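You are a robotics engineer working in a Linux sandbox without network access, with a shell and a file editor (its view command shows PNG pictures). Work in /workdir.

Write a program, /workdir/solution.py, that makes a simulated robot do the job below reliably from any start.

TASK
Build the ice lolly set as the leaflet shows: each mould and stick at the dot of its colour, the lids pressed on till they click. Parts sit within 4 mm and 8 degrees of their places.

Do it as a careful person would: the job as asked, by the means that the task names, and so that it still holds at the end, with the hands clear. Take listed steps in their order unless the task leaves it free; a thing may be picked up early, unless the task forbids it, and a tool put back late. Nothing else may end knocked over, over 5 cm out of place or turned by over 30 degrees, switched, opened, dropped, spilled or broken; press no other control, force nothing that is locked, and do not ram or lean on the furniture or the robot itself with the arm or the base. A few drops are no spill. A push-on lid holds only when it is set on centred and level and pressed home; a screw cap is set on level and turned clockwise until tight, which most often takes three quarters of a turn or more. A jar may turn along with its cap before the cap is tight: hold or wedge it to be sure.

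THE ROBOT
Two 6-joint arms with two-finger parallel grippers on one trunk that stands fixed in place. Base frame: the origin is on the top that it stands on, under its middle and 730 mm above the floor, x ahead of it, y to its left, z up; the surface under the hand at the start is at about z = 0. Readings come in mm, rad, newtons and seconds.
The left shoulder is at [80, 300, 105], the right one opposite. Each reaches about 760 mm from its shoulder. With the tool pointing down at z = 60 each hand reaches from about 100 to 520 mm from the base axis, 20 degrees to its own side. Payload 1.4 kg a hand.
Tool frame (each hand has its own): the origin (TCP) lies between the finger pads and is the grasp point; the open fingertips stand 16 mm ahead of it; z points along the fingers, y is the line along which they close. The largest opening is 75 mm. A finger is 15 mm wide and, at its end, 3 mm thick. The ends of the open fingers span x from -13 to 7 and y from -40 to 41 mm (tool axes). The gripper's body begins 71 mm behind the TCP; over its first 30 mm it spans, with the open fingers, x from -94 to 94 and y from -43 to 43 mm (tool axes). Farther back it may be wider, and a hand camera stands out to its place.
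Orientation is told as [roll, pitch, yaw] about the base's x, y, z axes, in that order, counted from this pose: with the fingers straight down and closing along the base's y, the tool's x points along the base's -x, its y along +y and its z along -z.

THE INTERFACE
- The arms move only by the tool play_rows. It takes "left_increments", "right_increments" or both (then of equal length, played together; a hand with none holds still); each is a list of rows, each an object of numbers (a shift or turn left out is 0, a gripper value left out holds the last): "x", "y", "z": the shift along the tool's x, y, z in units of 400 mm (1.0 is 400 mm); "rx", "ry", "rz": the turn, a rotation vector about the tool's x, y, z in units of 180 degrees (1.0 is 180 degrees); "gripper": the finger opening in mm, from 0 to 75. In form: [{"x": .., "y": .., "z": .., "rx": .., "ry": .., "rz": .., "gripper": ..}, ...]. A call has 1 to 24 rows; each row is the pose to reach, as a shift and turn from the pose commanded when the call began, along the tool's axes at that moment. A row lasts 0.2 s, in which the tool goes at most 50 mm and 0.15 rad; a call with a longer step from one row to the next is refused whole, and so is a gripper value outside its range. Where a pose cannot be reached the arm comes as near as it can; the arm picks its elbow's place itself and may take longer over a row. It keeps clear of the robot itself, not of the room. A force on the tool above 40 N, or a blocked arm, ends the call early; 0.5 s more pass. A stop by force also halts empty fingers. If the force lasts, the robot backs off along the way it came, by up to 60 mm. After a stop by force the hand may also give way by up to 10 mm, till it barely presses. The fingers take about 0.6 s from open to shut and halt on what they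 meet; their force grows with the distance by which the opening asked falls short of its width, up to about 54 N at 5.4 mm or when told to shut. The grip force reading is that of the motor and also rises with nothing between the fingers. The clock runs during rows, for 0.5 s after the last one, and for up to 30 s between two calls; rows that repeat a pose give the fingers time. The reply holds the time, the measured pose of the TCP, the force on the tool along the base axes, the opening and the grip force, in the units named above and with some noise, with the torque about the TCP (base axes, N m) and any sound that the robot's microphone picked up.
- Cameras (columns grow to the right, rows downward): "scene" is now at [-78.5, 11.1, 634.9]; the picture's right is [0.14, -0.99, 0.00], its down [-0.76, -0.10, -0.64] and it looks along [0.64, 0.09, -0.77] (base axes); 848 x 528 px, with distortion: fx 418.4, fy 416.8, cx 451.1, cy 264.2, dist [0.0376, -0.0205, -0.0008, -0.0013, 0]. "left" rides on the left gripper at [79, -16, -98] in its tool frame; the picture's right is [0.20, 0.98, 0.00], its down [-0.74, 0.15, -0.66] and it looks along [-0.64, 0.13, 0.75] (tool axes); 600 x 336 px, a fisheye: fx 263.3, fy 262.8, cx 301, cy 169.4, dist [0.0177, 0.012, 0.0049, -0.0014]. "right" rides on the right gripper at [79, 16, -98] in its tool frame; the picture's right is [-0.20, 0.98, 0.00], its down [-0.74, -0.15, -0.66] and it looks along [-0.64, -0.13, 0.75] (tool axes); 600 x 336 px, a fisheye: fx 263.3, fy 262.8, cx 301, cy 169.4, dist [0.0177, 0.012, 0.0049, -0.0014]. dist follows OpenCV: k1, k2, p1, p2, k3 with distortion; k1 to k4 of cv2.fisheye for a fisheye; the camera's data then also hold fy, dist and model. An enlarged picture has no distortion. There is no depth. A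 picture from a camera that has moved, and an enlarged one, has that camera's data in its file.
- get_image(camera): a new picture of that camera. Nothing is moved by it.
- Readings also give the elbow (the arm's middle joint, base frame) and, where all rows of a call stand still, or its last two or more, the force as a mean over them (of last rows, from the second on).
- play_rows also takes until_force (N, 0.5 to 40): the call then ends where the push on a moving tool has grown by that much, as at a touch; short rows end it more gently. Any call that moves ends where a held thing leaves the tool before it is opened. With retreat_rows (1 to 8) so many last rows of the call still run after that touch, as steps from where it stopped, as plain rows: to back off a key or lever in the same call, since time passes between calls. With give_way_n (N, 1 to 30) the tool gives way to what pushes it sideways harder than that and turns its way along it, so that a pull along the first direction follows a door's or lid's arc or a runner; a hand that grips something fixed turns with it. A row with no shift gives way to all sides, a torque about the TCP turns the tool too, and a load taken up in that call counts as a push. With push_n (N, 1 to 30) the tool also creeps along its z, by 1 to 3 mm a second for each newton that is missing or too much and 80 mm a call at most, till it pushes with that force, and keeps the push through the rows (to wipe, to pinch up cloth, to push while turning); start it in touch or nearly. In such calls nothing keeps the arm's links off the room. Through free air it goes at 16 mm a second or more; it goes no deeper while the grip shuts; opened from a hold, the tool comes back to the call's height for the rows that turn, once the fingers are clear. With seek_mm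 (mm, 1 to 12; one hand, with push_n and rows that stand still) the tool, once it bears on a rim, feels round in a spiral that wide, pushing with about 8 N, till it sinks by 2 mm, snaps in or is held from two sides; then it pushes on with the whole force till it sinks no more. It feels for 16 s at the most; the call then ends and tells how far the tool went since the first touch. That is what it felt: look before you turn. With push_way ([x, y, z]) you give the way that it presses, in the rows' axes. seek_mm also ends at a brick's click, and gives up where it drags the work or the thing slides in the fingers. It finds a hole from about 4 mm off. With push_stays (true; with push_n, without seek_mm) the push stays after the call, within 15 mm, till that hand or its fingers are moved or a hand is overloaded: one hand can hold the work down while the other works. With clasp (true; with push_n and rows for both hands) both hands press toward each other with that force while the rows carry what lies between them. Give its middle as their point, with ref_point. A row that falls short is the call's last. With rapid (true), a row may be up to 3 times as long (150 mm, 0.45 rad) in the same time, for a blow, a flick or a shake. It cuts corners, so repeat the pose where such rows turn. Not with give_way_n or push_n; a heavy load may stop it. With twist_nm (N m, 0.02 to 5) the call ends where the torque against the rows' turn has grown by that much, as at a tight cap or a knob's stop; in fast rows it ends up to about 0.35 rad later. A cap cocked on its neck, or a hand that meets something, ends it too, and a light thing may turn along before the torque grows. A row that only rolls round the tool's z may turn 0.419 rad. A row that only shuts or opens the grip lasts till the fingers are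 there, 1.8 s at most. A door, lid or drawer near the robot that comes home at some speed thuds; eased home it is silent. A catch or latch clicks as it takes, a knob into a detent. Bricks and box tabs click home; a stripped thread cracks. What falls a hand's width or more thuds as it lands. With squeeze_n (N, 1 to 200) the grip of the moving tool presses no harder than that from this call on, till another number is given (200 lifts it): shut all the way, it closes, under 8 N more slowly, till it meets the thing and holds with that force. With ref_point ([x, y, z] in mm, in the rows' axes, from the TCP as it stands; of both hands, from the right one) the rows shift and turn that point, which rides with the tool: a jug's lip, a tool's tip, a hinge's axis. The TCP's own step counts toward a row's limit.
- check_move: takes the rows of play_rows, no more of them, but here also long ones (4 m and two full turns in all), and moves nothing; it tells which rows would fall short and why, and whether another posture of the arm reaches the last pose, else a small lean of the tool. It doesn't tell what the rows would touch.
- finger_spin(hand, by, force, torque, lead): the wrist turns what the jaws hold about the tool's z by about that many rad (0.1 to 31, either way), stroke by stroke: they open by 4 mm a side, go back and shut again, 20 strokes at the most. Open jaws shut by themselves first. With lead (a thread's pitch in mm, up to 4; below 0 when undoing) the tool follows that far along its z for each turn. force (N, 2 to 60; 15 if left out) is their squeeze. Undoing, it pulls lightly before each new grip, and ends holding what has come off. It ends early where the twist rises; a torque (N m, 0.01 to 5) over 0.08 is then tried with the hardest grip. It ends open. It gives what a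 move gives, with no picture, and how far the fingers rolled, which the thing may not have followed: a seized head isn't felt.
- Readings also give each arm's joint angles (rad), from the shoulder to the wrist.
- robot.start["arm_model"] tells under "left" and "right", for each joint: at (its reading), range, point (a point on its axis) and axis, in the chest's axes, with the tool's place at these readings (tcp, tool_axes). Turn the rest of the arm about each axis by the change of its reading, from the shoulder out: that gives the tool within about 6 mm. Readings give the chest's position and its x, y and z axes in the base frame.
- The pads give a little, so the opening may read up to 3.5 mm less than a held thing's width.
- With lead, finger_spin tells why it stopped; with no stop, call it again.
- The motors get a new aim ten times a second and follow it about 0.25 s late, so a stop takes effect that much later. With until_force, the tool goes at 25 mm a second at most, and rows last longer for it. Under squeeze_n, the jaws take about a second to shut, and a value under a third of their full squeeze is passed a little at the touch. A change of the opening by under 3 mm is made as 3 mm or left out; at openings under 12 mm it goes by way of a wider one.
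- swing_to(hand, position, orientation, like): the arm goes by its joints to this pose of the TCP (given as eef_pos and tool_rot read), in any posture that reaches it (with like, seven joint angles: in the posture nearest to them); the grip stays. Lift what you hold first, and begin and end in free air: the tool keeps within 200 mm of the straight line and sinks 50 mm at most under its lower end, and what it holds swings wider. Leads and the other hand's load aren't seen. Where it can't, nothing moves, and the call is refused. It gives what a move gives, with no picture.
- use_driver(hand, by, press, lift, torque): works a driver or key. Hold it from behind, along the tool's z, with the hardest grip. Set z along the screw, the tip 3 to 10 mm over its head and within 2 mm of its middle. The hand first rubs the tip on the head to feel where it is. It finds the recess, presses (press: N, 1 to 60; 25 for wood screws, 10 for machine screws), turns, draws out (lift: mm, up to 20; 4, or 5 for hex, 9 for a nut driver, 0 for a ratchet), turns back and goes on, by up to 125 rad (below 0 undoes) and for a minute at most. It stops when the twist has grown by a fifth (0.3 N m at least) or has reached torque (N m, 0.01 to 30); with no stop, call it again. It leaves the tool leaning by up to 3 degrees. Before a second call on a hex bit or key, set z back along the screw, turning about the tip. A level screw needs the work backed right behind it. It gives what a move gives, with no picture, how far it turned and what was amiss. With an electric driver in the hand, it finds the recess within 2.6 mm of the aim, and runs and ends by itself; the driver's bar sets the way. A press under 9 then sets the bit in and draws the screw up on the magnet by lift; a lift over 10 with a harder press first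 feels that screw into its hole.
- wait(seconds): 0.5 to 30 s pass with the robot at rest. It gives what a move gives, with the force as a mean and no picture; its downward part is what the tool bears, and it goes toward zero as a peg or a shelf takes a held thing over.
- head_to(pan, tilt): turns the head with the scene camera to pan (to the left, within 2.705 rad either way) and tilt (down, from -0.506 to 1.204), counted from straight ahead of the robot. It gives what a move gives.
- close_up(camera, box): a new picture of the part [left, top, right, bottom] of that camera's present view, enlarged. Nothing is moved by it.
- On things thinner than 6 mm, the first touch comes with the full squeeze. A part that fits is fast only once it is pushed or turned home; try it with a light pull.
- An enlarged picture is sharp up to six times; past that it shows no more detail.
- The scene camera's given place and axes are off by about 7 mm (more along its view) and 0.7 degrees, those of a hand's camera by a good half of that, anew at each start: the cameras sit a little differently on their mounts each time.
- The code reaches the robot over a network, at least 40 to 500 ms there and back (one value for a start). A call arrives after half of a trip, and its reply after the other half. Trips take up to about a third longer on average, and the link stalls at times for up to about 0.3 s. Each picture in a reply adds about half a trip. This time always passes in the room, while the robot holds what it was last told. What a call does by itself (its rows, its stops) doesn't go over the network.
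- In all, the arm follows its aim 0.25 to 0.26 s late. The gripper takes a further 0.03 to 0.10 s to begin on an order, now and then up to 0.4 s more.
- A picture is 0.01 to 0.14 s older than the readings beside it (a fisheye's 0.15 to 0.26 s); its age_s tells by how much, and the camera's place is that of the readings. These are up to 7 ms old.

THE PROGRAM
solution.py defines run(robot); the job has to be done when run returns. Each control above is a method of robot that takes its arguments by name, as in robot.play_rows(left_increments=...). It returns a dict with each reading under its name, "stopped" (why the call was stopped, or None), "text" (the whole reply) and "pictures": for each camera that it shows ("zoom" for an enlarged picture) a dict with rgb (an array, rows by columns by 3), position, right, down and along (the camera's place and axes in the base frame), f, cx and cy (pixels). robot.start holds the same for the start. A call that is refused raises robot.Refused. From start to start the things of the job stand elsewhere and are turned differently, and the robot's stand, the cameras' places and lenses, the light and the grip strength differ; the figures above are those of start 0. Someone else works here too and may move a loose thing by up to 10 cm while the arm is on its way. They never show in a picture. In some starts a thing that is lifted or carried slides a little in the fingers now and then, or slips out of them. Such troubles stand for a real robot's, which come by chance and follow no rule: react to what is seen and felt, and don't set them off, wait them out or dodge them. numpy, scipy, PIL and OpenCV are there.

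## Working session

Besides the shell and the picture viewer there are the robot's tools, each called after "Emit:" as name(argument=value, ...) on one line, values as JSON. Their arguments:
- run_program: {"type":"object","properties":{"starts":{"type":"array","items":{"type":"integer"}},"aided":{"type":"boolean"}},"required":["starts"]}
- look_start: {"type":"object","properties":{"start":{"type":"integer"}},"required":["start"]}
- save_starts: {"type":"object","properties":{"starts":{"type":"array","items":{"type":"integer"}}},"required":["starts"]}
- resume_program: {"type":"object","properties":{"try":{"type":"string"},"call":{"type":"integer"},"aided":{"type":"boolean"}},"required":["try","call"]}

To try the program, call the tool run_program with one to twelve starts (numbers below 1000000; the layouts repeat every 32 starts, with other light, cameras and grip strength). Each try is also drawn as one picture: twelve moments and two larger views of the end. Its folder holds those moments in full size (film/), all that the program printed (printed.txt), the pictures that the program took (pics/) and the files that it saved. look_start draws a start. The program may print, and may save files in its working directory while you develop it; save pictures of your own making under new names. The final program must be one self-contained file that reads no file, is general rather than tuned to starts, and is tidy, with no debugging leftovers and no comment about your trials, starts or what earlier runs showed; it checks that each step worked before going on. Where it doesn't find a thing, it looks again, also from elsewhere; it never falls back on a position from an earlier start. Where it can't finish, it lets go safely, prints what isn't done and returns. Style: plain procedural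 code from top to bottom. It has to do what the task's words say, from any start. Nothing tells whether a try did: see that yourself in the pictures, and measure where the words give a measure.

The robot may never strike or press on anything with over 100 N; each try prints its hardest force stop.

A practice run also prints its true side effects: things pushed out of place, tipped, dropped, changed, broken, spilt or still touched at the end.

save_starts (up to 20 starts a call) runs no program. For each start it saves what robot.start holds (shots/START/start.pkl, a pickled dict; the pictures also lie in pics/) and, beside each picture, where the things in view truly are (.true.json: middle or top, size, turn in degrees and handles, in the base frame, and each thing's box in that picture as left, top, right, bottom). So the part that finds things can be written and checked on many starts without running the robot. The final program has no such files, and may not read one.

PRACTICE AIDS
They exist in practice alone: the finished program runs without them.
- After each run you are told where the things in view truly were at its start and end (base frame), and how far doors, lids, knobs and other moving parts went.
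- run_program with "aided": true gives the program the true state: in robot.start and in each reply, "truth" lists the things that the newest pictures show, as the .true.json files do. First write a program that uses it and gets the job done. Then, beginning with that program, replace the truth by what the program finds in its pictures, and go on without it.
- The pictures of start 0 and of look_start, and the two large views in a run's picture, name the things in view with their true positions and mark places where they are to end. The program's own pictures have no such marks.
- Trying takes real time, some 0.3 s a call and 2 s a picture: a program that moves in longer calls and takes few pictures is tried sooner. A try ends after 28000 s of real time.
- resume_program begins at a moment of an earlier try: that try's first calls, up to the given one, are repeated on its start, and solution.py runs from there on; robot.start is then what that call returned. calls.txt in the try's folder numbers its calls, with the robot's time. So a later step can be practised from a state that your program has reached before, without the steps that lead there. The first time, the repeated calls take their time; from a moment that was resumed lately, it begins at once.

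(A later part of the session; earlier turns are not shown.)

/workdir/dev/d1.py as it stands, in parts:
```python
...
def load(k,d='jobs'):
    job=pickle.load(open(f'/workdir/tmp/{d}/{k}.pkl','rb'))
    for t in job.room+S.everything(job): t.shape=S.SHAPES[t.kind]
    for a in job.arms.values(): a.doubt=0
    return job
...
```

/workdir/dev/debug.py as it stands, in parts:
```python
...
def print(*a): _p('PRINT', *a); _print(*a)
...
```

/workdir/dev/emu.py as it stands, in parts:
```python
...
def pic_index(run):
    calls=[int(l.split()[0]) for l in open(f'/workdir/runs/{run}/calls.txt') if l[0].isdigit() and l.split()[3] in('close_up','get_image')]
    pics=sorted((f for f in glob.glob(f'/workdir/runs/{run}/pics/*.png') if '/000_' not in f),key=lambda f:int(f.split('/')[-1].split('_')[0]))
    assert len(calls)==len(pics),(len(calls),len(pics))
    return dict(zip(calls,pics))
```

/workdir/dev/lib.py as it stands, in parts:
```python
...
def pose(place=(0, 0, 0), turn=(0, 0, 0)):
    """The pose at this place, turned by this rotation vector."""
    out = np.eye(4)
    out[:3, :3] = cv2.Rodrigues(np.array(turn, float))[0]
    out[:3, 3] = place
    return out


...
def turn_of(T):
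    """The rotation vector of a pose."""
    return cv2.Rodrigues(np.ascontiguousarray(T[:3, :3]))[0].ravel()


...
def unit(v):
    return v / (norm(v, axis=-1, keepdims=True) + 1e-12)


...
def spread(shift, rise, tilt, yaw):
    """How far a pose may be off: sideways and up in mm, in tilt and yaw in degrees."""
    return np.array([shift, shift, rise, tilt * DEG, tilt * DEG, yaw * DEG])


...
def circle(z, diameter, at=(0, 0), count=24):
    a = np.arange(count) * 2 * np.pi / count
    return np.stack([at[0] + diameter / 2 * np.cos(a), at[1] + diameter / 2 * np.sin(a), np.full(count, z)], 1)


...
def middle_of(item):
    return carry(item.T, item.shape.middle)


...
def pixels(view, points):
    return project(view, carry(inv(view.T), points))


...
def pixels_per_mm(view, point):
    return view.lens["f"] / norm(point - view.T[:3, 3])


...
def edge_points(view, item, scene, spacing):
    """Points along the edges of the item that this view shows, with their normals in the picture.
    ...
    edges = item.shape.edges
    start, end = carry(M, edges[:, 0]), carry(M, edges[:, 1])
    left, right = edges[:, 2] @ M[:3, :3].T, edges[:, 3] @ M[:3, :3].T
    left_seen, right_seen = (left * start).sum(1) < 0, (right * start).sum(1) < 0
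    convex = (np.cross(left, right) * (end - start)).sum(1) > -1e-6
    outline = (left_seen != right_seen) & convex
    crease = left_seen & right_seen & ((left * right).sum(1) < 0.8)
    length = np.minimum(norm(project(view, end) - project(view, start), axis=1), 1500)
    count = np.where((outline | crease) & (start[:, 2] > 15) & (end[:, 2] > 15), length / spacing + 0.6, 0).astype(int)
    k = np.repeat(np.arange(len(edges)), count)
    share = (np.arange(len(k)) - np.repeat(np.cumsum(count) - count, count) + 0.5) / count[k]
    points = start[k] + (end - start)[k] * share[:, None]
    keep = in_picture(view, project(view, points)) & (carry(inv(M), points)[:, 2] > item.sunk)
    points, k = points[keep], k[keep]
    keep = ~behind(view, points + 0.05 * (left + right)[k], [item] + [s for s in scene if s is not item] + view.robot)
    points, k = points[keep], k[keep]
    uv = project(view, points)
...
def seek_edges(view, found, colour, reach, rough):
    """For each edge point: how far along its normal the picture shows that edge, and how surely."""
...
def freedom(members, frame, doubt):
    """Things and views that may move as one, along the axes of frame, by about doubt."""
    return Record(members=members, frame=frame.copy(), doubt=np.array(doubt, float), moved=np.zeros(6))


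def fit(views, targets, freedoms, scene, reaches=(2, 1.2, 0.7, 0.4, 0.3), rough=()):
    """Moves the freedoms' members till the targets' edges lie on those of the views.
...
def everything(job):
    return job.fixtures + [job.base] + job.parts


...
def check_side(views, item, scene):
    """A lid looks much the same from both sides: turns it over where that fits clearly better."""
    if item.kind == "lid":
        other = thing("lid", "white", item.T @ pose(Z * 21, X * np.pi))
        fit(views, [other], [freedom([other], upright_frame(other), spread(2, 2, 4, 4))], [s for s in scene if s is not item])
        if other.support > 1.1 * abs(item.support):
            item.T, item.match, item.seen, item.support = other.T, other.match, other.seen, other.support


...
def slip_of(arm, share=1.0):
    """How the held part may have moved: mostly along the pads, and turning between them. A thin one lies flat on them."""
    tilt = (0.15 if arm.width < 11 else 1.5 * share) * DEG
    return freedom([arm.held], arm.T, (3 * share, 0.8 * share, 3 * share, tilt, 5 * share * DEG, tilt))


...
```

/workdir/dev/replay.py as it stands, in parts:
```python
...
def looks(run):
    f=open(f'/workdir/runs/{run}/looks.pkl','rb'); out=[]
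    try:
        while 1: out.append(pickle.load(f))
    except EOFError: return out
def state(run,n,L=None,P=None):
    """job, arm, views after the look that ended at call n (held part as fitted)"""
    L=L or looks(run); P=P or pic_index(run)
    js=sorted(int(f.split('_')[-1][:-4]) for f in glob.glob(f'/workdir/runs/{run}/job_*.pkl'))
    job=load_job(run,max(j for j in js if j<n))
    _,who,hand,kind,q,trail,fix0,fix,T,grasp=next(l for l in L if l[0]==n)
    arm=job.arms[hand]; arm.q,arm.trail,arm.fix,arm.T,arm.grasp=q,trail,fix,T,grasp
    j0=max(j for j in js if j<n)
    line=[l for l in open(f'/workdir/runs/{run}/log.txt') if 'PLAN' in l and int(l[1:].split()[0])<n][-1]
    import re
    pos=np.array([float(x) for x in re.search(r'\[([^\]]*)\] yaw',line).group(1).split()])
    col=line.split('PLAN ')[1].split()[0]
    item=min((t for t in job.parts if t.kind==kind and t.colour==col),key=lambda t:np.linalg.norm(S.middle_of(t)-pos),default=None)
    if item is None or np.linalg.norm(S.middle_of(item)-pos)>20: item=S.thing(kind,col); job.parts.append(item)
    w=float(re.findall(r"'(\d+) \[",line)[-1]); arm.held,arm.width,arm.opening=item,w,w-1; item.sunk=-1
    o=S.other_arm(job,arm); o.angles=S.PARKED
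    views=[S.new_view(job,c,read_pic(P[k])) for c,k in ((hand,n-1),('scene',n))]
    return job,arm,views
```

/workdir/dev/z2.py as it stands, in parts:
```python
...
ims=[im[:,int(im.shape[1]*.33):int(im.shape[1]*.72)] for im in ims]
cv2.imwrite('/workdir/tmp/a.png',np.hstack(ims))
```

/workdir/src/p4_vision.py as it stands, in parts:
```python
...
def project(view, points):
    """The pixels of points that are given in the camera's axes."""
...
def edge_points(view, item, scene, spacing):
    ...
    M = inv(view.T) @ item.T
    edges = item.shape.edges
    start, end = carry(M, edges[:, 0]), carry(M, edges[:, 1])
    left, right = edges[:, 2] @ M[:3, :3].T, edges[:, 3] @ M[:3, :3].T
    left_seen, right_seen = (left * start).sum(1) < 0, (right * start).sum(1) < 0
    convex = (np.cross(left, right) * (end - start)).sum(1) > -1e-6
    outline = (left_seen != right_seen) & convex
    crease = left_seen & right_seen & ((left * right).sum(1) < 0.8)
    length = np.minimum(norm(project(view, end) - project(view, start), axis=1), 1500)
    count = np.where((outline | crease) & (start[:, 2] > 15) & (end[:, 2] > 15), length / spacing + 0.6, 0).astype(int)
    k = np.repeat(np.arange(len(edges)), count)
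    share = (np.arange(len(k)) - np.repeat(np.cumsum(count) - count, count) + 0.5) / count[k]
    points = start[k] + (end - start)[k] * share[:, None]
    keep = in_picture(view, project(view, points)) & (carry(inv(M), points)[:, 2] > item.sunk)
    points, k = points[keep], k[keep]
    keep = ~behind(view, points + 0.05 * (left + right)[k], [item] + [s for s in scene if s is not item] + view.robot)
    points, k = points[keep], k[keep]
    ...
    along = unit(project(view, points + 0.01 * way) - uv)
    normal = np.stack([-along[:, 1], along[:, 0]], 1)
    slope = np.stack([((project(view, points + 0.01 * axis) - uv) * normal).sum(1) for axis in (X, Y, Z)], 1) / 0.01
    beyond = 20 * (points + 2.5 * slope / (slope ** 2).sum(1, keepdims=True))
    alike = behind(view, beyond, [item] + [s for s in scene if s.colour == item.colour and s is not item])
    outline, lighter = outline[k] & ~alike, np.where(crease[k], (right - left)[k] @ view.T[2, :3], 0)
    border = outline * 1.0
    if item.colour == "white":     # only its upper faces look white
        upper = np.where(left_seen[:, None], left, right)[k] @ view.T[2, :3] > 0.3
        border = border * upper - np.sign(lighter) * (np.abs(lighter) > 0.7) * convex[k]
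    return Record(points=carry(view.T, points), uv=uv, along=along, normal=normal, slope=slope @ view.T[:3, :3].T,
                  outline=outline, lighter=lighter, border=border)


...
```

```bash
cd /workdir/dev; cat > r2.py <<'E'
import glob,re,sys,numpy as np
np.set_printoptions(precision=1,suppress=True,linewidth=170)
rows=[]
for d in sorted(glob.glob('/workdir/runs/04[348]*')):
    on=False
    for l in open(d+'/log.txt'):
        if 'PLAN' in l:
            on=' lid ' in l and 'DRAG' not in l and 'meet' not in l and ' x None' not in l
            if on:
                g=re.findall(r"'(\d+) \[[^\]]*\] \[([^\]]*)\]'",l); z=[float(x) for x in g[-1][1].split()]
                r=dict(run=d.split('/')[-1],w=g[-1][0],tilt=int(re.search(r'skew \d+ tilt (\d+)',l).group(1)),skew=int(re.search(r'skew (\d+)',l).group(1)),hand=re.search(r'(left|right) cost',l).group(1),looks=[],tries=0,f=0)
        elif on:
            m=re.search(r'^\[(\d+).*look (see_held|aim) hand \[[^\]]*\] \| \[([^\]]*)\].*?\| \w+ (\S+)/(\d+)',l)
            if m and not r['tries']: r['looks'].append((int(m.group(1)),float(m.group(3).split()[4]),float(m.group(4))))
            if re.search(r'settle \(0\.[69], 7\)',l): r['tries']+=1
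            m=re.search(r'press (\d+)',l)
            if m: r['f']=int(m.group(1))
            if 'PLACED' in l or 'FAILED' in l or 'PRINT' in l:
                r['out']=l.split()[3]; on=False
                if len(r['looks'])>1: rows.append(r)
import pickle; pickle.dump(rows,open('lids.pkl','wb'))
for r in sorted(rows,key=lambda r:(r['w'],r['tilt'])):
    L=np.array(r['looks'])
    if abs(L[0,1])>2.5 or r['tries']!=1 or L[-1,2]<0.75 or r['out']!='PLACED': print(r['run'],int(L[0,0]),r['w'],r['hand'][0],'t',r['tilt'],'sk',r['skew'],'turn',np.cumsum(L[:,1]),'m',(L[:,2]*100).astype(int),r['tries'],r['f'],r['out'])
for lo,hi in ((0,10),(10,15),(15,20),(20,25),(25,60)):
    R=[r for r in rows if lo<=r['tilt']<hi and r['w']=='48']
    t=np.array([r['looks'][0][1] for r in R]); e=np.array([sum(l[1] for l in r['looks']) for r in R])
    print(lo,hi,len(R),'first',t.mean().round(1),t.std().round(1),'end',e.mean().round(1),e.std().round(1),'ok',sum(r['tries']==1 and r['out']=='PLACED' for r in R),'force',np.mean([r['f'] for r in R]).round(0))
E
python r2.py
```

```text
043_start66 359 28 r t 17 sk 0 turn [-0.1 -0.2 -0.2] m [86 92 88] 3 22 PLACED
044_start77 386 28 l t 20 sk 0 turn [  0.1  -6.   -6.2 -12.5 -12.9] m [83 45 60 56 76] 1 22 FAILED
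048_start91 1081 28 l t 39 sk 0 turn [-0.3 -0.3 -0.4] m [75 50 49] 0 0 FAILED
043_start75 509 48 l t 9 sk 0 turn [ 0.2 -0.6 -0.6] m [90 96 97] 2 22 PLACED
048_start84 620 48 l t 9 sk 0 turn [0.4 0.  0. ] m [98 85 92] 3 22 PLACED
043_start68 391 48 l t 10 sk 0 turn [0.1 0.1 0.1] m [78 78 74] 1 22 PLACED
048_start95 409 48 l t 10 sk 0 turn [0.1 0.  0.1 0.1] m [98 86 85 84] 2 22 PLACED
043_start64 418 48 l t 11 sk 0 turn [0.1 0.3 0.3] m [89 73 73] 1 22 PLACED
048_start95 465 48 l t 11 sk 0 turn [0.4 0.2 0.1] m [96 85 69] 1 22 PLACED
043_start68 495 48 l t 12 sk 0 turn [ 0.  -0.2  0.1] m [93 79 70] 1 22 PLACED
043_start70 386 48 l t 12 sk 0 turn [0.1 0.1 0. ] m [95 70 69] 1 22 PLACED
044_start83 371 48 r t 12 sk 0 turn [-0.1 -0.4 -0.3] m [85 76 66] 1 22 PLACED
048_start85 552 48 l t 12 sk 0 turn [ 0.1  0.  -0.1] m [70 84 67] 1 22 PLACED
048_start88 396 48 l t 12 sk 0 turn [-0.1  0.   0. ] m [69 70 73] 1 22 PLACED
043_start70 420 48 l t 13 sk 0 turn [0.2 0.2 0.3] m [96 73 70] 1 22 PLACED
043_start68 423 48 l t 14 sk 0 turn [0.2 0.2 0.4] m [95 71 74] 1 22 PLACED
048_start84 570 48 l t 14 sk 0 turn [ 0.3 -0.1 -0. ] m [98 87 89] 2 22 PLACED
048_start92 540 48 l t 14 sk 0 turn [3.  2.3 2. ] m [92 95 97] 1 22 PLACED
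044_start69 522 48 l t 15 sk 0 turn [ 0.3  0.1 -0. ] m [96 79 71] 2 22 PLACED
044_start69 567 48 l t 15 sk 0 turn [ 0.1 -0.2 -0.1] m [78 78 72] 1 22 PLACED
044_start79 380 48 r t 15 sk 0 turn [ 0.1 -0.1 -0.2] m [77 73 72] 1 22 PLACED
048_start84 684 48 l t 15 sk 0 turn [ 0.1 -0.3 -1.6] m [92 78 68] 1 22 PLACED
048_start89 365 48 r t 15 sk 0 turn [ 0.1 -0.1  0. ] m [84 62 66] 1 22 PLACED
043_start68 460 48 l t 16 sk 0 turn [-0.1  0.2  0.3] m [94 65 70] 1 22 PLACED
044_start76 438 48 l t 16 sk 0 turn [0.2 0.1 0.1] m [96 69 72] 1 22 PLACED
048_start88 434 48 l t 16 sk 0 turn [0.1 0.1 0.1] m [87 70 74] 1 22 PLACED
048_start85 437 48 l t 17 sk 0 turn [-0.3  0.   0.2] m [89 71 77] 2 22 PLACED
048_start86 418 48 l t 17 sk 0 turn [-1.1 -1.  -0.1] m [86 71 67] 1 22 PLACED
048_start92 461 48 l t 17 sk 0 turn [0.2 0.1 0.1] m [89 73 84] 2 22 PLACED
044_start82 566 48 l t 18 sk 0 turn [-0.9 -0.1 -0.3] m [77 84 73] 2 22 PLACED
048_start84 531 48 r t 18 sk 0 turn [-0.1 -0.3 -0.  -0.2] m [75 55 62 65] 1 22 PLACED
048_start93 400 48 r t 18 sk 0 turn [-11.  -10.8 -11.2 -16.5] m [93 34 42 69] 3 8 FAILED
043_start75 472 48 l t 19 sk 0 turn [-0.5 -0.2  0.1] m [91 86 70] 1 22 PLACED
044_start69 391 48 r t 19 sk 0 turn [-0.2 -0.1  0.1] m [79 77 64] 1 22 PLACED
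044_start77 578 48 l t 19 sk 0 turn [-0.1  0.4  0.5] m [87 76 79] 2 22 PLACED
048_start84 719 48 l t 19 sk 0 turn [-1.  -0.3 -0.4] m [85 84 68] 1 22 PLACED
048_start86 558 48 l t 19 sk 0 turn [-0.9 -0.7 -0.2] m [76 63 76] 3 22 PLACED
043_start66 492 48 l t 20 sk 0 turn [-0.2 -0.1  0.1] m [94 80 63] 1 22 PLACED
043_start69 391 48 r t 20 sk 0 turn [-0.1  0.   0.1] m [73 65 68] 1 22 PLACED
043_start71 787 48 l t 21 sk 0 turn [-0.2  0.1  0.1] m [86 80 83] 3 8 FAILED
048_start84 389 48 l t 21 sk 0 turn [-8.7 -8.9 -8.8] m [92 56 59] 2 31 FAILED
043_start64 513 48 l t 22 sk 0 turn [6.6 6.1 6.7] m [95 98 98] 1 22 PLACED
043_start66 461 48 l t 22 sk 0 turn [-0.2  0.   0. ] m [84 80 74] 1 22 PLACED
043_start68 527 48 l t 22 sk 0 turn [-0.  -0.4 -0.3] m [62 62 66] 1 22 PLACED
043_start75 439 48 l t 22 sk 0 turn [ 0.3 -0.2 -0.1] m [84 74 70] 1 22 PLACED
048_start86 492 48 l t 22 sk 0 turn [ 0.2  0.  -9.4 -9.3] m [93 98 84 64] 2 22 PLACED
048_start88 360 48 r t 22 sk 0 turn [-0.2 -0.3 -0.2] m [81 77 72] 1 22 PLACED
043_start66 427 48 l t 23 sk 0 turn [0.1 0.3 0.3] m [82 81 74] 1 22 PLACED
044_start82 494 48 l t 24 sk 0 turn [ 0.3 -0.2  0. ] m [80 82 80] 3 22 PLACED
048_start91 1013 48 l t 25 sk 0 turn [-0.1 -0.3 -0.2 -0.1] m [75 62 52 60] 1 22 PLACED
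048_start92 358 48 r t 25 sk 0 turn [-0.3 -0.2 -0.1] m [83 69 56] 1 22 PLACED
043_start71 481 48 l t 26 sk 0 turn [ 0.2  0.1  0.1 -0.1] m [73 78 80 63] 1 31 FAILED
043_start75 404 48 l t 26 sk 0 turn [0.2 0.1 0.1] m [81 83 72] 1 22 PLACED
044_start78 415 48 l t 26 sk 0 turn [ 0.1 -0.1  0. ] m [86 72 72] 3 22 PLACED
048_start87 504 48 l t 26 sk 0 turn [-0.  -0.5 -0.4] m [70 74 73] 1 22 PLACED
048_start92 398 48 l t 26 sk 0 turn [-3.3 -3.  -3. ] m [97 61 62] 1 31 FAILED
044_start69 430 48 l t 28 sk 0 turn [-0.1 -0.1 -0.1] m [84 91 86] 2 22 PLACED
044_start71 495 48 l t 28 sk 11 turn [-0.2 -0.2 -5.2] m [69 80 59] 2 22 PLACED
048_start95 583 48 l t 29 sk 12 turn [-1.4 -1.4 -2. ] m [96 92 84] 3 22 PLACED
044_start82 438 48 l t 31 sk 0 turn [0.4 0.2 0.3] m [78 87 86] 2 22 PLACED
048_start94 609 48 l t 32 sk 0 turn [0.1 0.1 0.2] m [64 89 71] 1 22 PLACED
0 10 6 first -0.1 0.8 end -0.2 0.6 ok 4 force 22.0
10 15 20 first 0.2 0.7 end -0.0 0.9 ok 18 force 22.0
15 20 53 first -0.4 1.5 end -0.4 2.3 ok 46 force 22.0
20 25 23 first -0.4 2.4 end -0.7 3.0 ok 19 force 22.0
25 60 36 first -0.2 0.7 end -0.3 1.2 ok 29 force 22.0
```

```bash
cd /workdir/dev; cat > r3.py <<'E'
from replay import *
import re,inspect
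rows=pickle.load(open('lids.pkl','rb'))
src=open('lib.py').read()
def variant(*pairs):
    s=src
    for a,b in pairs:
        assert a in s,a; s=s.replace(a,b)
    ns={}; exec(s,ns); return S.Record(**ns)
A='''    count = np.where((outline | crease) &'''
def drop(c): return (A,f'''    if item.kind == "lid":
        shown = np.where(left_seen[:, None], left, right)
        outline &= ((shown * unit(start)).sum(1) < -{c}) | (shown @ view.T[2, :3] > 0.3)
'''+A)
exec(open(sys.argv[1]).read())
part,parts=int(sys.argv[2]),int(sys.argv[3])
res=[]; cache={}
for r in rows[part::parts]:
    run=r['run']
    if run not in cache: cache={run:(looks(run),pic_index(run),open(f'/workdir/runs/{run}/log.txt').read())}
    L,P,log=cache[run]
    ns=[l[0] for l in r['looks']][:3]
    st=[state(run,n,L,P) for n in ns]
    mv=np.array([float(x) for x in re.search(rf'\[{ns[0]} .*look see_held hand \[[^\]]*\] \| \[([^\]]*)\]',log).group(1).split()]); mv[3:]*=S.DEG
    G0=np.linalg.inv(S.pose(mv[:3],mv[3:]))@st[0][1].grasp
    out={}
    for name,V in VARS.items():
        for turn in (0,7,-7):
            g=S.pose((0,0,0),S.Y*turn*S.DEG)@G0; seq=[]
            for k,(job,arm,views) in enumerate(st):
                item=arm.held; T0=[v.T for v in views]; item.T=arm.T@g
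                V.fit(views,[item],[V.slip_of(arm,1 if k==0 else .5),V.freedom(views[1:],arm.T,S.spread(.7,.7,.02,.02))],S.everything(job),(3,2,1.2,.7,.4,.3))
                g=np.linalg.inv(arm.T)@item.T
                for v,T in zip(views,T0): v.T=T
                seq.append((np.degrees(S.turn_of(g@np.linalg.inv(G0))[1]),item.match,item.seen,item.support))
            out[name,turn]=np.array(seq)
    res.append((r,out))
pickle.dump(res,open(f'/workdir/tmp/r3_{part}.pkl','wb'))
E
cat > r4.py <<'E'
import pickle,numpy as np
np.set_printoptions(precision=1,suppress=True,linewidth=200)
res=[x for p in (0,1) for x in pickle.load(open(f'/workdir/tmp/r3_{p}.pkl','rb'))]
keys=list(res[0][1])
for k in keys:
    t=np.array([o[k][-1,0] for r,o in res]); m=np.array([o[k][:,1].min() for r,o in res]); f=np.array([o[k][0,0] for r,o in res])
    print(k,'first>2.5:',(abs(f)>2.5).sum(),'end>2.5:',(abs(t)>2.5).sum(),'>1.2:',(abs(t)>1.2).sum(),'median',np.median(abs(t)).round(2),'minmatch<.55',(m<.55).sum(),'mean',m.mean().round(2),'of',len(t))
for r,o in res:
    if any(abs(o[k][-1,0])>2.5 for k in keys if k[1]==0): print(r['run'],r['looks'][0][0],r['w'],'t',r['tilt'],*[f"| {o[k][:,0]} {o[k][-1,1]:.2f}" for k in keys if k[1]==0])
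E
cat > var1.py <<'E'
VARS={'old':variant(),'d.25':variant(drop(.25)),'d.4':variant(drop(.4))}
E
export OMP_NUM_THREADS=1 OPENBLAS_NUM_THREADS=1; python -c "import emu"; time (NOBUILD=1 python r3.py var1.py 0 2 & NOBUILD=1 python r3.py var1.py 1 2; wait); python r4.py
```

```text
Traceback (most recent call last):
  File "/workdir/dev/r3.py", line 20, in <module>
    if run not in cache: cache={run:(looks(run),pic_index(run),open(f'/workdir/runs/{run}/log.txt').read())}
                                     ~~~~~^^^^^
  File "/workdir/dev/replay.py", line 3, in looks
    f=open(f'/workdir/runs/{run}/looks.pkl','rb'); out=[]
FileNotFoundError: [Errno 2] No such file or directory: '/workdir/runs/043_start64/looks.pkl'
Traceback (most recent call last):
  File "/workdir/dev/r3.py", line 20, in <module>
    if run not in cache: cache={run:(looks(run),pic_index(run),open(f'/workdir/runs/{run}/log.txt').read())}
                                     ~~~~~^^^^^
  File "/workdir/dev/replay.py", line 3, in looks
    f=open(f'/workdir/runs/{run}/looks.pkl','rb'); out=[]
FileNotFoundError: [Errno 2] No such file or directory: '/workdir/runs/043_start64/looks.pkl'

real	0m0.674s
user	0m1.237s
sys	0m0.092s
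Traceback (most recent call last):
  File "/workdir/dev/r4.py", line 3, in <module>
    res=[x for p in (0,1) for x in pickle.load(open(f'/workdir/tmp/r3_{p}.pkl','rb'))]
                                               ~~~~^^^^^^^^^^^^^^^^^^^^^^^^^^^^^^^^^
FileNotFoundError: [Errno 2] No such file or directory: '/workdir/tmp/r3_0.pkl'
```

```bash
cd /workdir/dev; ls ../runs/04[348]*/looks.pkl | wc -l; df -h /workdir | tail -1; sed -i "s#^rows=pickle.load(open('lids.pkl','rb'))#rows=[r for r in pickle.load(open('lids.pkl','rb')) if os.path.exists(f\"/workdir/runs/{r['run']}/looks.pkl\")]#" r3.py; export OMP_NUM_THREADS=1 OPENBLAS_NUM_THREADS=1; time (NOBUILD=1 python r3.py var1.py 0 2 & NOBUILD=1 python r3.py var1.py 1 2; wait); python r4.py
```

```text
22
/dev/vda        252G   12G   71G  14% /
('old', 0) first>2.5: 4 end>2.5: 10 >1.2: 16 median 0.16 minmatch<.55 4 mean 0.77 of 112
('old', 7) first>2.5: 5 end>2.5: 9 >1.2: 15 median 0.16 minmatch<.55 4 mean 0.77 of 112
('old', -7) first>2.5: 1 end>2.5: 9 >1.2: 15 median 0.16 minmatch<.55 4 mean 0.77 of 112
('d.25', 0) first>2.5: 2 end>2.5: 4 >1.2: 10 median 0.18 minmatch<.55 3 mean 0.77 of 112
('d.25', 7) first>2.5: 5 end>2.5: 4 >1.2: 10 median 0.18 minmatch<.55 4 mean 0.76 of 112
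('d.25', -7) first>2.5: 3 end>2.5: 4 >1.2: 10 median 0.18 minmatch<.55 3 mean 0.77 of 112
('d.4', 0) first>2.5: 2 end>2.5: 5 >1.2: 12 median 0.15 minmatch<.55 4 mean 0.74 of 112
('d.4', 7) first>2.5: 6 end>2.5: 5 >1.2: 13 median 0.15 minmatch<.55 7 mean 0.74 of 112
('d.4', -7) first>2.5: 3 end>2.5: 6 >1.2: 12 median 0.15 minmatch<.55 4 mean 0.74 of 112
044_start77 386 28 t 20 | [ 0.1 -6.  -6.2] 0.58 | [0.3 0.5 0.5] 0.84 | [0.4 0.5 0.5] 0.84
048_start84 389 48 t 21 | [-8.8 -8.6 -8.5] 0.67 | [-2.3 -2.8 -2.4] 0.97 | [-2.3 -2.8 -2.5] 0.97
048_start86 492 48 t 22 | [ 0.2 -9.4 -9.5] 0.80 | [0.1 0.2 0.1] 0.87 | [0.  0.2 0.1] 0.86
048_start87 541 48 t 12 | [-0.4 -3.1 -3.1] 0.98 | [ 0.3 -0.5 -0.9] 0.98 | [ 0.2 -0.5 -0.9] 0.98
048_start92 540 48 t 14 | [3.  2.9 2.8] 0.97 | [3.1 2.7 2.5] 0.96 | [3.1 2.6 2.5] 0.96
048_start95 465 48 t 11 | [ 0.4  0.3 -3.1] 0.67 | [0.4 0.3 0.3] 0.74 | [ 0.4  0.3 -3.2] 0.59
044_start71 495 48 t 28 | [-0.2 -0.1 -5.6] 0.69 | [-0.2 -0.1 -5.8] 0.63 | [-0.2 -0.1 -5.9] 0.66
048_start86 453 48 t 17 | [-0.5 -3.  -2.8] 0.70 | [-0.5 -3.1 -2.9] 0.67 | [-0.  -3.3 -3.2] 0.72
048_start92 398 48 t 26 | [-3.3 -2.9 -2.8] 0.78 | [2.3 1.5 1.5] 0.98 | [2.3 1.5 1.4] 0.98
048_start93 400 48 t 18 | [-11.  -11.2  -9.4] 0.48 | [ 0.1  0.  -0.2] 0.98 | [ 0.1  0.  -0.2] 0.98
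048_start95 583 48 t 29 | [-1.4 -1.4 -1.7] 0.85 | [-3.4 -3.3 -3.2] 0.85 | [-3.4 -3.3 -3.2] 0.85
real	1m28.974s
user	2m51.269s
sys	0m1.054s
```

```bash
cd /workdir/dev; cat > r5.py <<'E'
from replay import *
# show which outline points are hit (green) / missed (red); creases cyan/blue
ims=[]
for a in sys.argv[1:]:
    run,n=a.split(':'); job,arm,views=state(run,int(n)); item=arm.held
    S.fit(views,[item],[S.slip_of(arm,.5),S.freedom(views[1:],arm.T,S.spread(.7,.7,.02,.02))],S.everything(job),(1.2,.7,.4,.3))
    row=[]
    for v in views:
        sc=S.pixels_per_mm(v,S.middle_of(item)); f=S.edge_points(v,item,S.everything(job),5); miss,sure=S.seek_edges(v,f,'white',max(.3*sc,1),False)
        hit=(abs(miss)<.8+.3*sc)*np.clip(5*sure-.75,0,1); c=S.pixels(v,S.middle_of(item)); k=400/(70*sc)
        M=np.array([[k,0,200-k*c[0]],[0,k,200-k*c[1]]]); im=cv2.warpAffine((255*np.clip(v.image/np.percentile(v.image,99.5),0,1)**.75).astype(np.uint8)[...,::-1],M,(400,400),flags=cv2.INTER_CUBIC)
        for uv,h,o in zip(f.uv,hit,f.outline|(f.border!=0)): cv2.circle(im,tuple(np.int32((uv-c)*k+200)),1,((0,200,0) if h>.5 else (0,0,255)) if o else ((255,255,0) if h>.5 else (255,0,0)),-1)
        row.append(im)
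    im=np.hstack(row); cv2.putText(im,f'{a} {item.match:.2f}',(5,15),0,.5,(0,255,255),1); ims.append(im)
if len(ims)%2: ims.append(ims[0]*0)
cv2.imwrite('/workdir/tmp/a.png',np.vstack([np.hstack(ims[i:i+2]) for i in range(0,len(ims),2)]))
E
python - <<'E'
import pickle
for r in pickle.load(open('lids.pkl','rb')):
    if (r['run'],r['looks'][0][0]) in [('044_start71',495),('048_start86',453),('048_start92',358),('048_start84',531),('048_start91',1013),('048_start89',365)]: print(r['run'],r['looks'])
E
```

```text
044_start71 [(495, -0.2, 0.69), (500, -0.0, 0.8), (505, -5.0, 0.59)]
048_start84 [(531, -0.1, 0.75), (536, -0.2, 0.55), (538, 0.3, 0.62), (542, -0.2, 0.65)]
048_start86 [(453, -0.5, 0.91), (458, -2.5, 0.49), (460, 0.2, 0.68), (466, 1.9, 0.83)]
048_start89 [(365, 0.1, 0.84), (370, -0.2, 0.62), (377, 0.1, 0.66)]
048_start91 [(1013, -0.1, 0.75), (1018, -0.2, 0.62), (1022, 0.1, 0.52), (1024, 0.1, 0.6)]
048_start92 [(358, -0.3, 0.83), (366, 0.1, 0.69), (370, 0.1, 0.57)]
```

```bash
cd /workdir/dev; python r5.py 044_start71:505 048_start84:536 048_start86:458 048_start89:370 048_start91:1022 048_start92:370 048_start91:1087 048_start84:538
```

```text
(no output)
```

View /workdir/tmp/a.png

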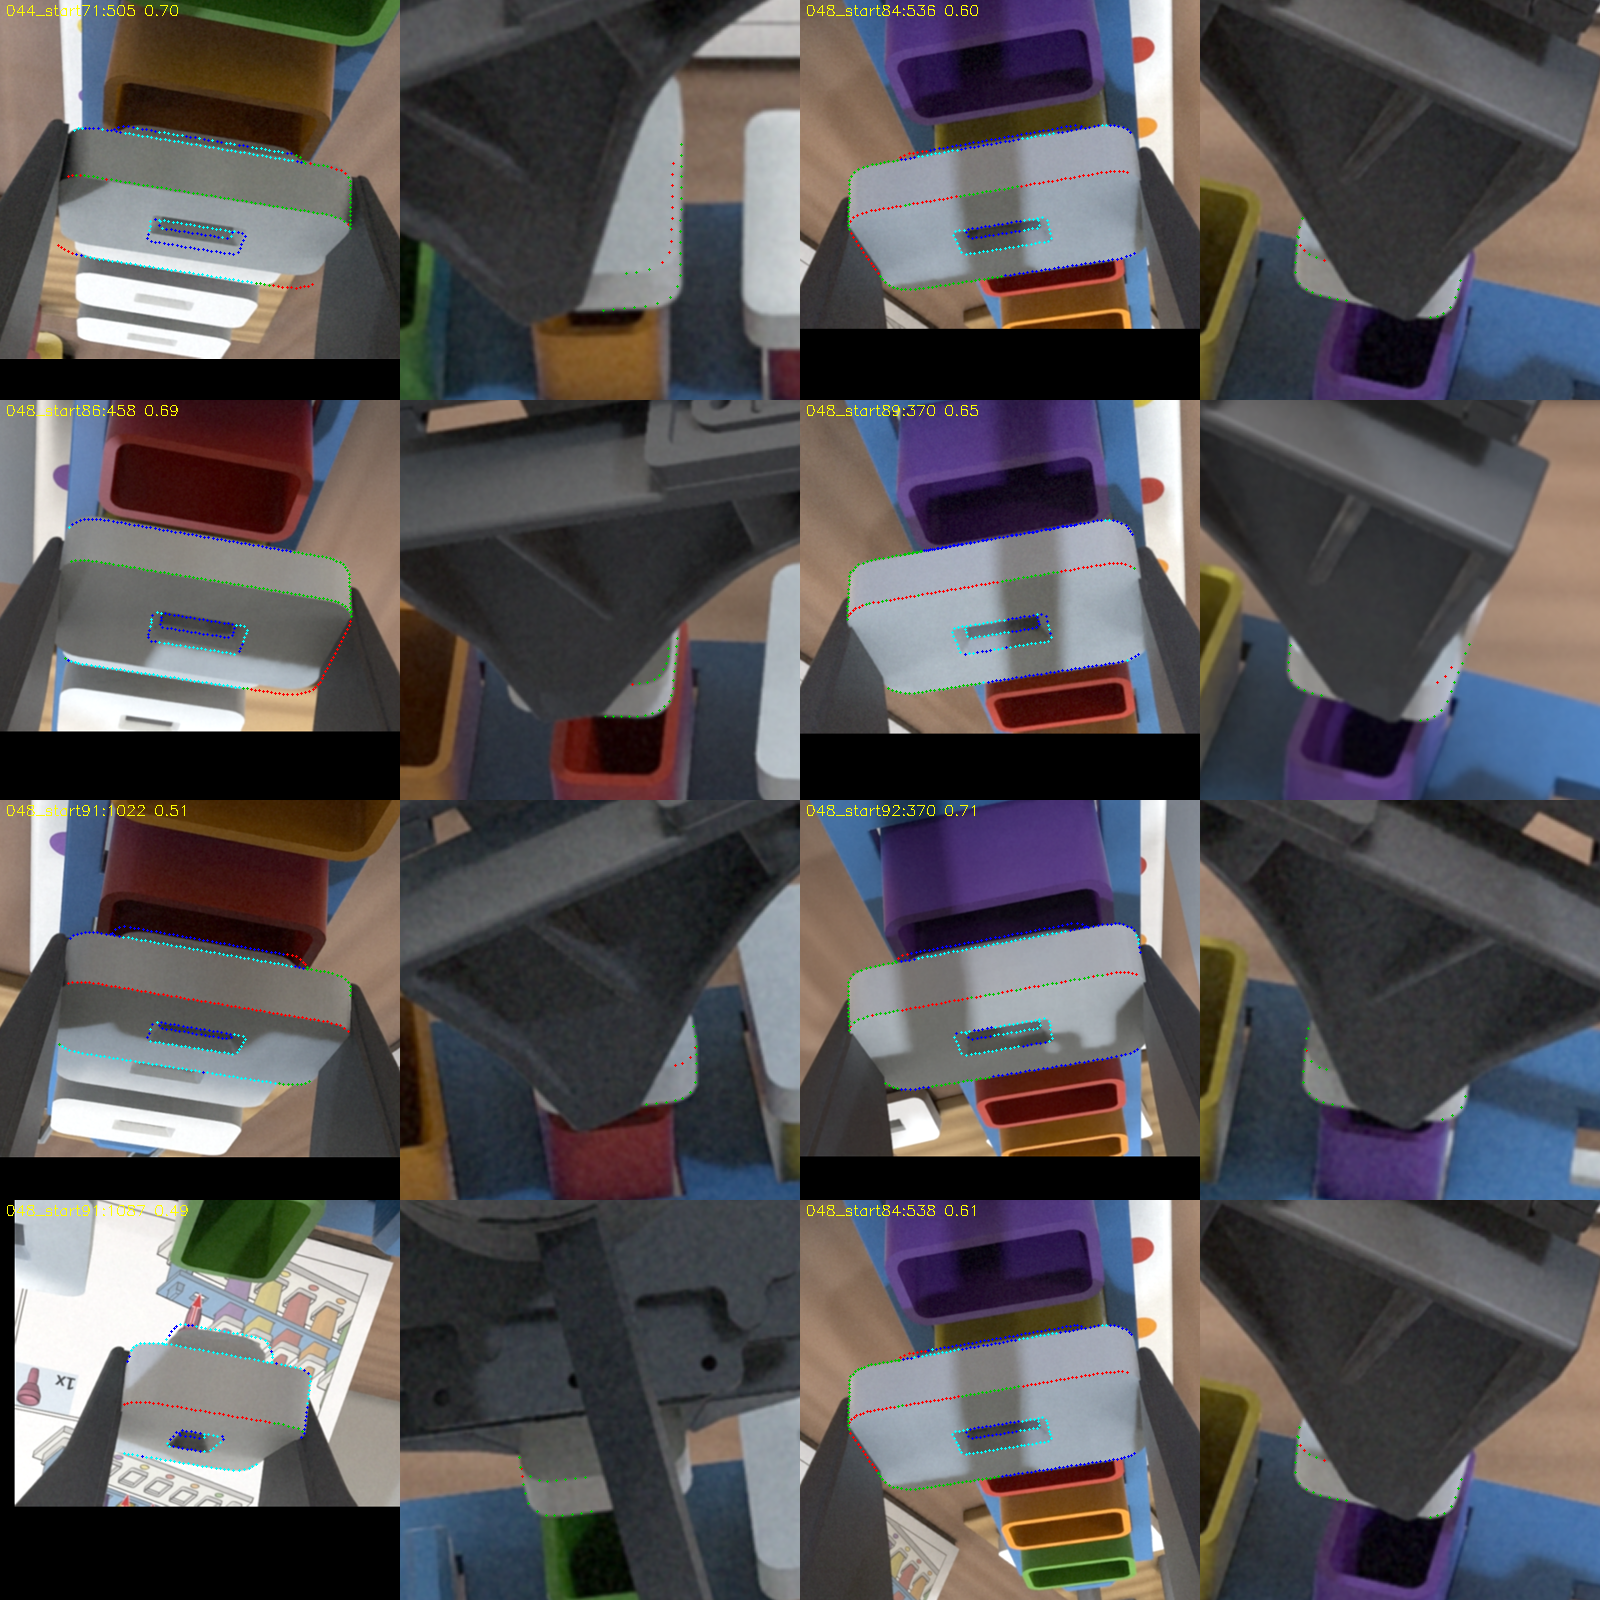

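```bash
cd /workdir/dev; sed -i "s/S.seek_edges(v,f,'white'/S.seek_edges(v,f,item.colour/; s/k=400\/(70\*sc)/k=400\/(max(70,2.6*item.shape.radius)*sc)/" r5.py; for s in 84 85 88 90; do grep "look aim.*| stick" ../runs/048_start$s/log.txt | awk -v s=$s '{printf "%s:%s ", s, $1}'; echo; done; python r5.py 048_start84:762 2>&1 | tail -1
```

```text
84:[755 84:[759 84:[817 84:[821 84:[910 84:[916 84:[943 84:[949 84:[1012 84:[1017 
85:[590 85:[596 85:[626 85:[630 85:[657 85:[661 85:[690 85:[694 85:[722 85:[726 
88:[556 88:[560 88:[614 88:[618 88:[648 88:[654 88:[683 88:[688 88:[716 88:[721 88:[751 88:[755 
90:[552 90:[557 90:[615 90:[619 90:[648 90:[652 90:[683 90:[687 90:[715 90:[719 
StopIteration
```

```bash
cd /workdir/dev; python r5.py 048_start84:759 048_start84:949 048_start85:596 048_start85:726 048_start88:618 048_start90:687
```

```text
(no output)
```

View /workdir/tmp/a.png

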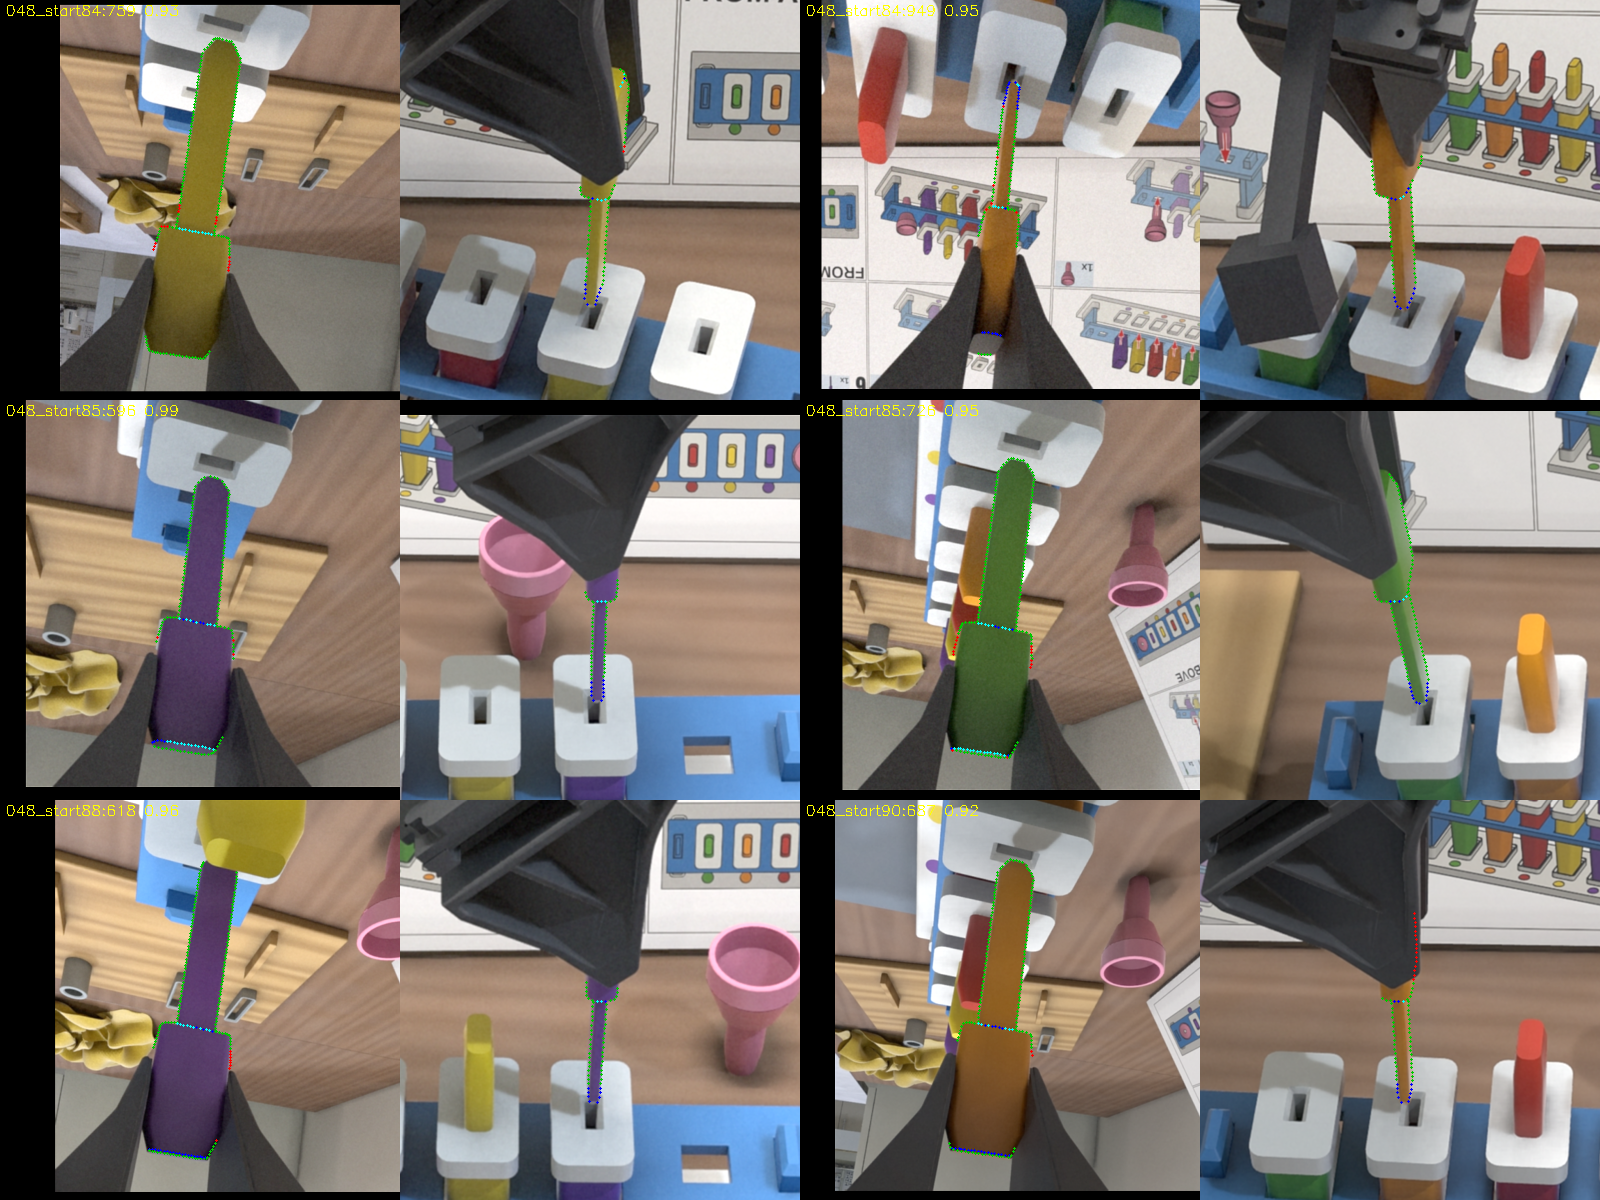

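```bash
cd /workdir/dev; cat > var2.py <<'E'
blue=('if s.colour == item.colour and s is not item','if s.colour == item.colour == "blue" and s is not item')
VARS={'blue':variant(blue),'b.2':variant(blue,drop(.2)),'b.28':variant(blue,drop(.28))}
E
export OMP_NUM_THREADS=1 OPENBLAS_NUM_THREADS=1; time (NOBUILD=1 python r3.py var2.py 0 2 & NOBUILD=1 python r3.py var2.py 1 2; wait); python r4.py
```

```text
('blue', 0) first>2.5: 4 end>2.5: 3 >1.2: 11 median 0.34 minmatch<.55 1 mean 0.8 of 112
('blue', 7) first>2.5: 3 end>2.5: 3 >1.2: 11 median 0.33 minmatch<.55 1 mean 0.81 of 112
('blue', -7) first>2.5: 3 end>2.5: 3 >1.2: 11 median 0.33 minmatch<.55 3 mean 0.8 of 112
('b.2', 0) first>2.5: 2 end>2.5: 3 >1.2: 10 median 0.36 minmatch<.55 1 mean 0.8 of 112
('b.2', 7) first>2.5: 3 end>2.5: 4 >1.2: 11 median 0.36 minmatch<.55 1 mean 0.8 of 112
('b.2', -7) first>2.5: 5 end>2.5: 4 >1.2: 11 median 0.37 minmatch<.55 3 mean 0.8 of 112
('b.28', 0) first>2.5: 2 end>2.5: 2 >1.2: 9 median 0.36 minmatch<.55 0 mean 0.8 of 112
('b.28', 7) first>2.5: 3 end>2.5: 2 >1.2: 9 median 0.36 minmatch<.55 0 mean 0.8 of 112
('b.28', -7) first>2.5: 5 end>2.5: 2 >1.2: 9 median 0.36 minmatch<.55 2 mean 0.79 of 112
048_start92 540 48 t 14 | [3.  2.9 3. ] 0.98 | [3.  2.9 3. ] 0.98 | [3.1 2.7 2.5] 0.96
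048_start91 977 48 t 26 | [-0.3 -0.3 -9.3] 0.44 | [-0.3 -0.3 -9.2] 0.44 | [-0.3 -0.3 -0.3] 0.83
048_start93 400 48 t 18 | [-11.  -11.1  -6.1] 0.70 | [ 0.1  0.2 -0.1] 0.98 | [ 0.1  0.  -0.1] 0.98
048_start95 583 48 t 29 | [-1.4 -1.4 -1.3] 0.91 | [-3.4 -3.3 -3.3] 0.90 | [-3.4 -3.3 -3.3] 0.90
real	1m10.074s
user	2m16.486s
sys	0m0.819s
```

```bash
cd /workdir/dev; python - <<'E'
import re
p='../src/p4_vision.py'; s=open(p).read()
s=s.replace('if s.colour == item.colour and s is not item','if s.colour == item.colour == "blue" and s is not item')
a='''    length = np.minimum(norm(project(view, end)'''
s=s.replace(a,'''    shown = np.where(left_seen[:, None], left, right)
    upper = shown @ view.T[2, :3] > 0.3
    if item.kind == "lid":     # the far edge of a side seen at a glance is easily taken for its near one
        outline &= upper | ((shown * unit(start)).sum(1) < -0.28)
'''+a)
s=s.replace('''        upper = np.where(left_seen[:, None], left, right)[k] @ view.T[2, :3] > 0.3
        border = border * upper -''','''        border = border * upper[k] -''')
open(p,'w').write(s)
import pickle
for r in pickle.load(open('lids.pkl','rb')):
    if (r['run'],r['looks'][0][0]) in [('048_start91',977),('048_start95',583),('048_start92',540)]: print(r['run'],r['looks'])
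E
```

```text
048_start91 [(977, -0.2, 0.71), (982, 0.3, 0.76), (986, 0.1, 0.77)]
048_start92 [(540, 3.0, 0.92), (545, -0.7, 0.95), (549, -0.3, 0.97)]
048_start95 [(583, -1.4, 0.96), (589, 0.0, 0.92), (594, -0.6, 0.84)]
```

```bash
cd /workdir/dev; python r5.py 048_start91:986 048_start91:982 048_start95:589 048_start92:545 048_start84:536 048_start91:1087
```

```text
(no output)
```

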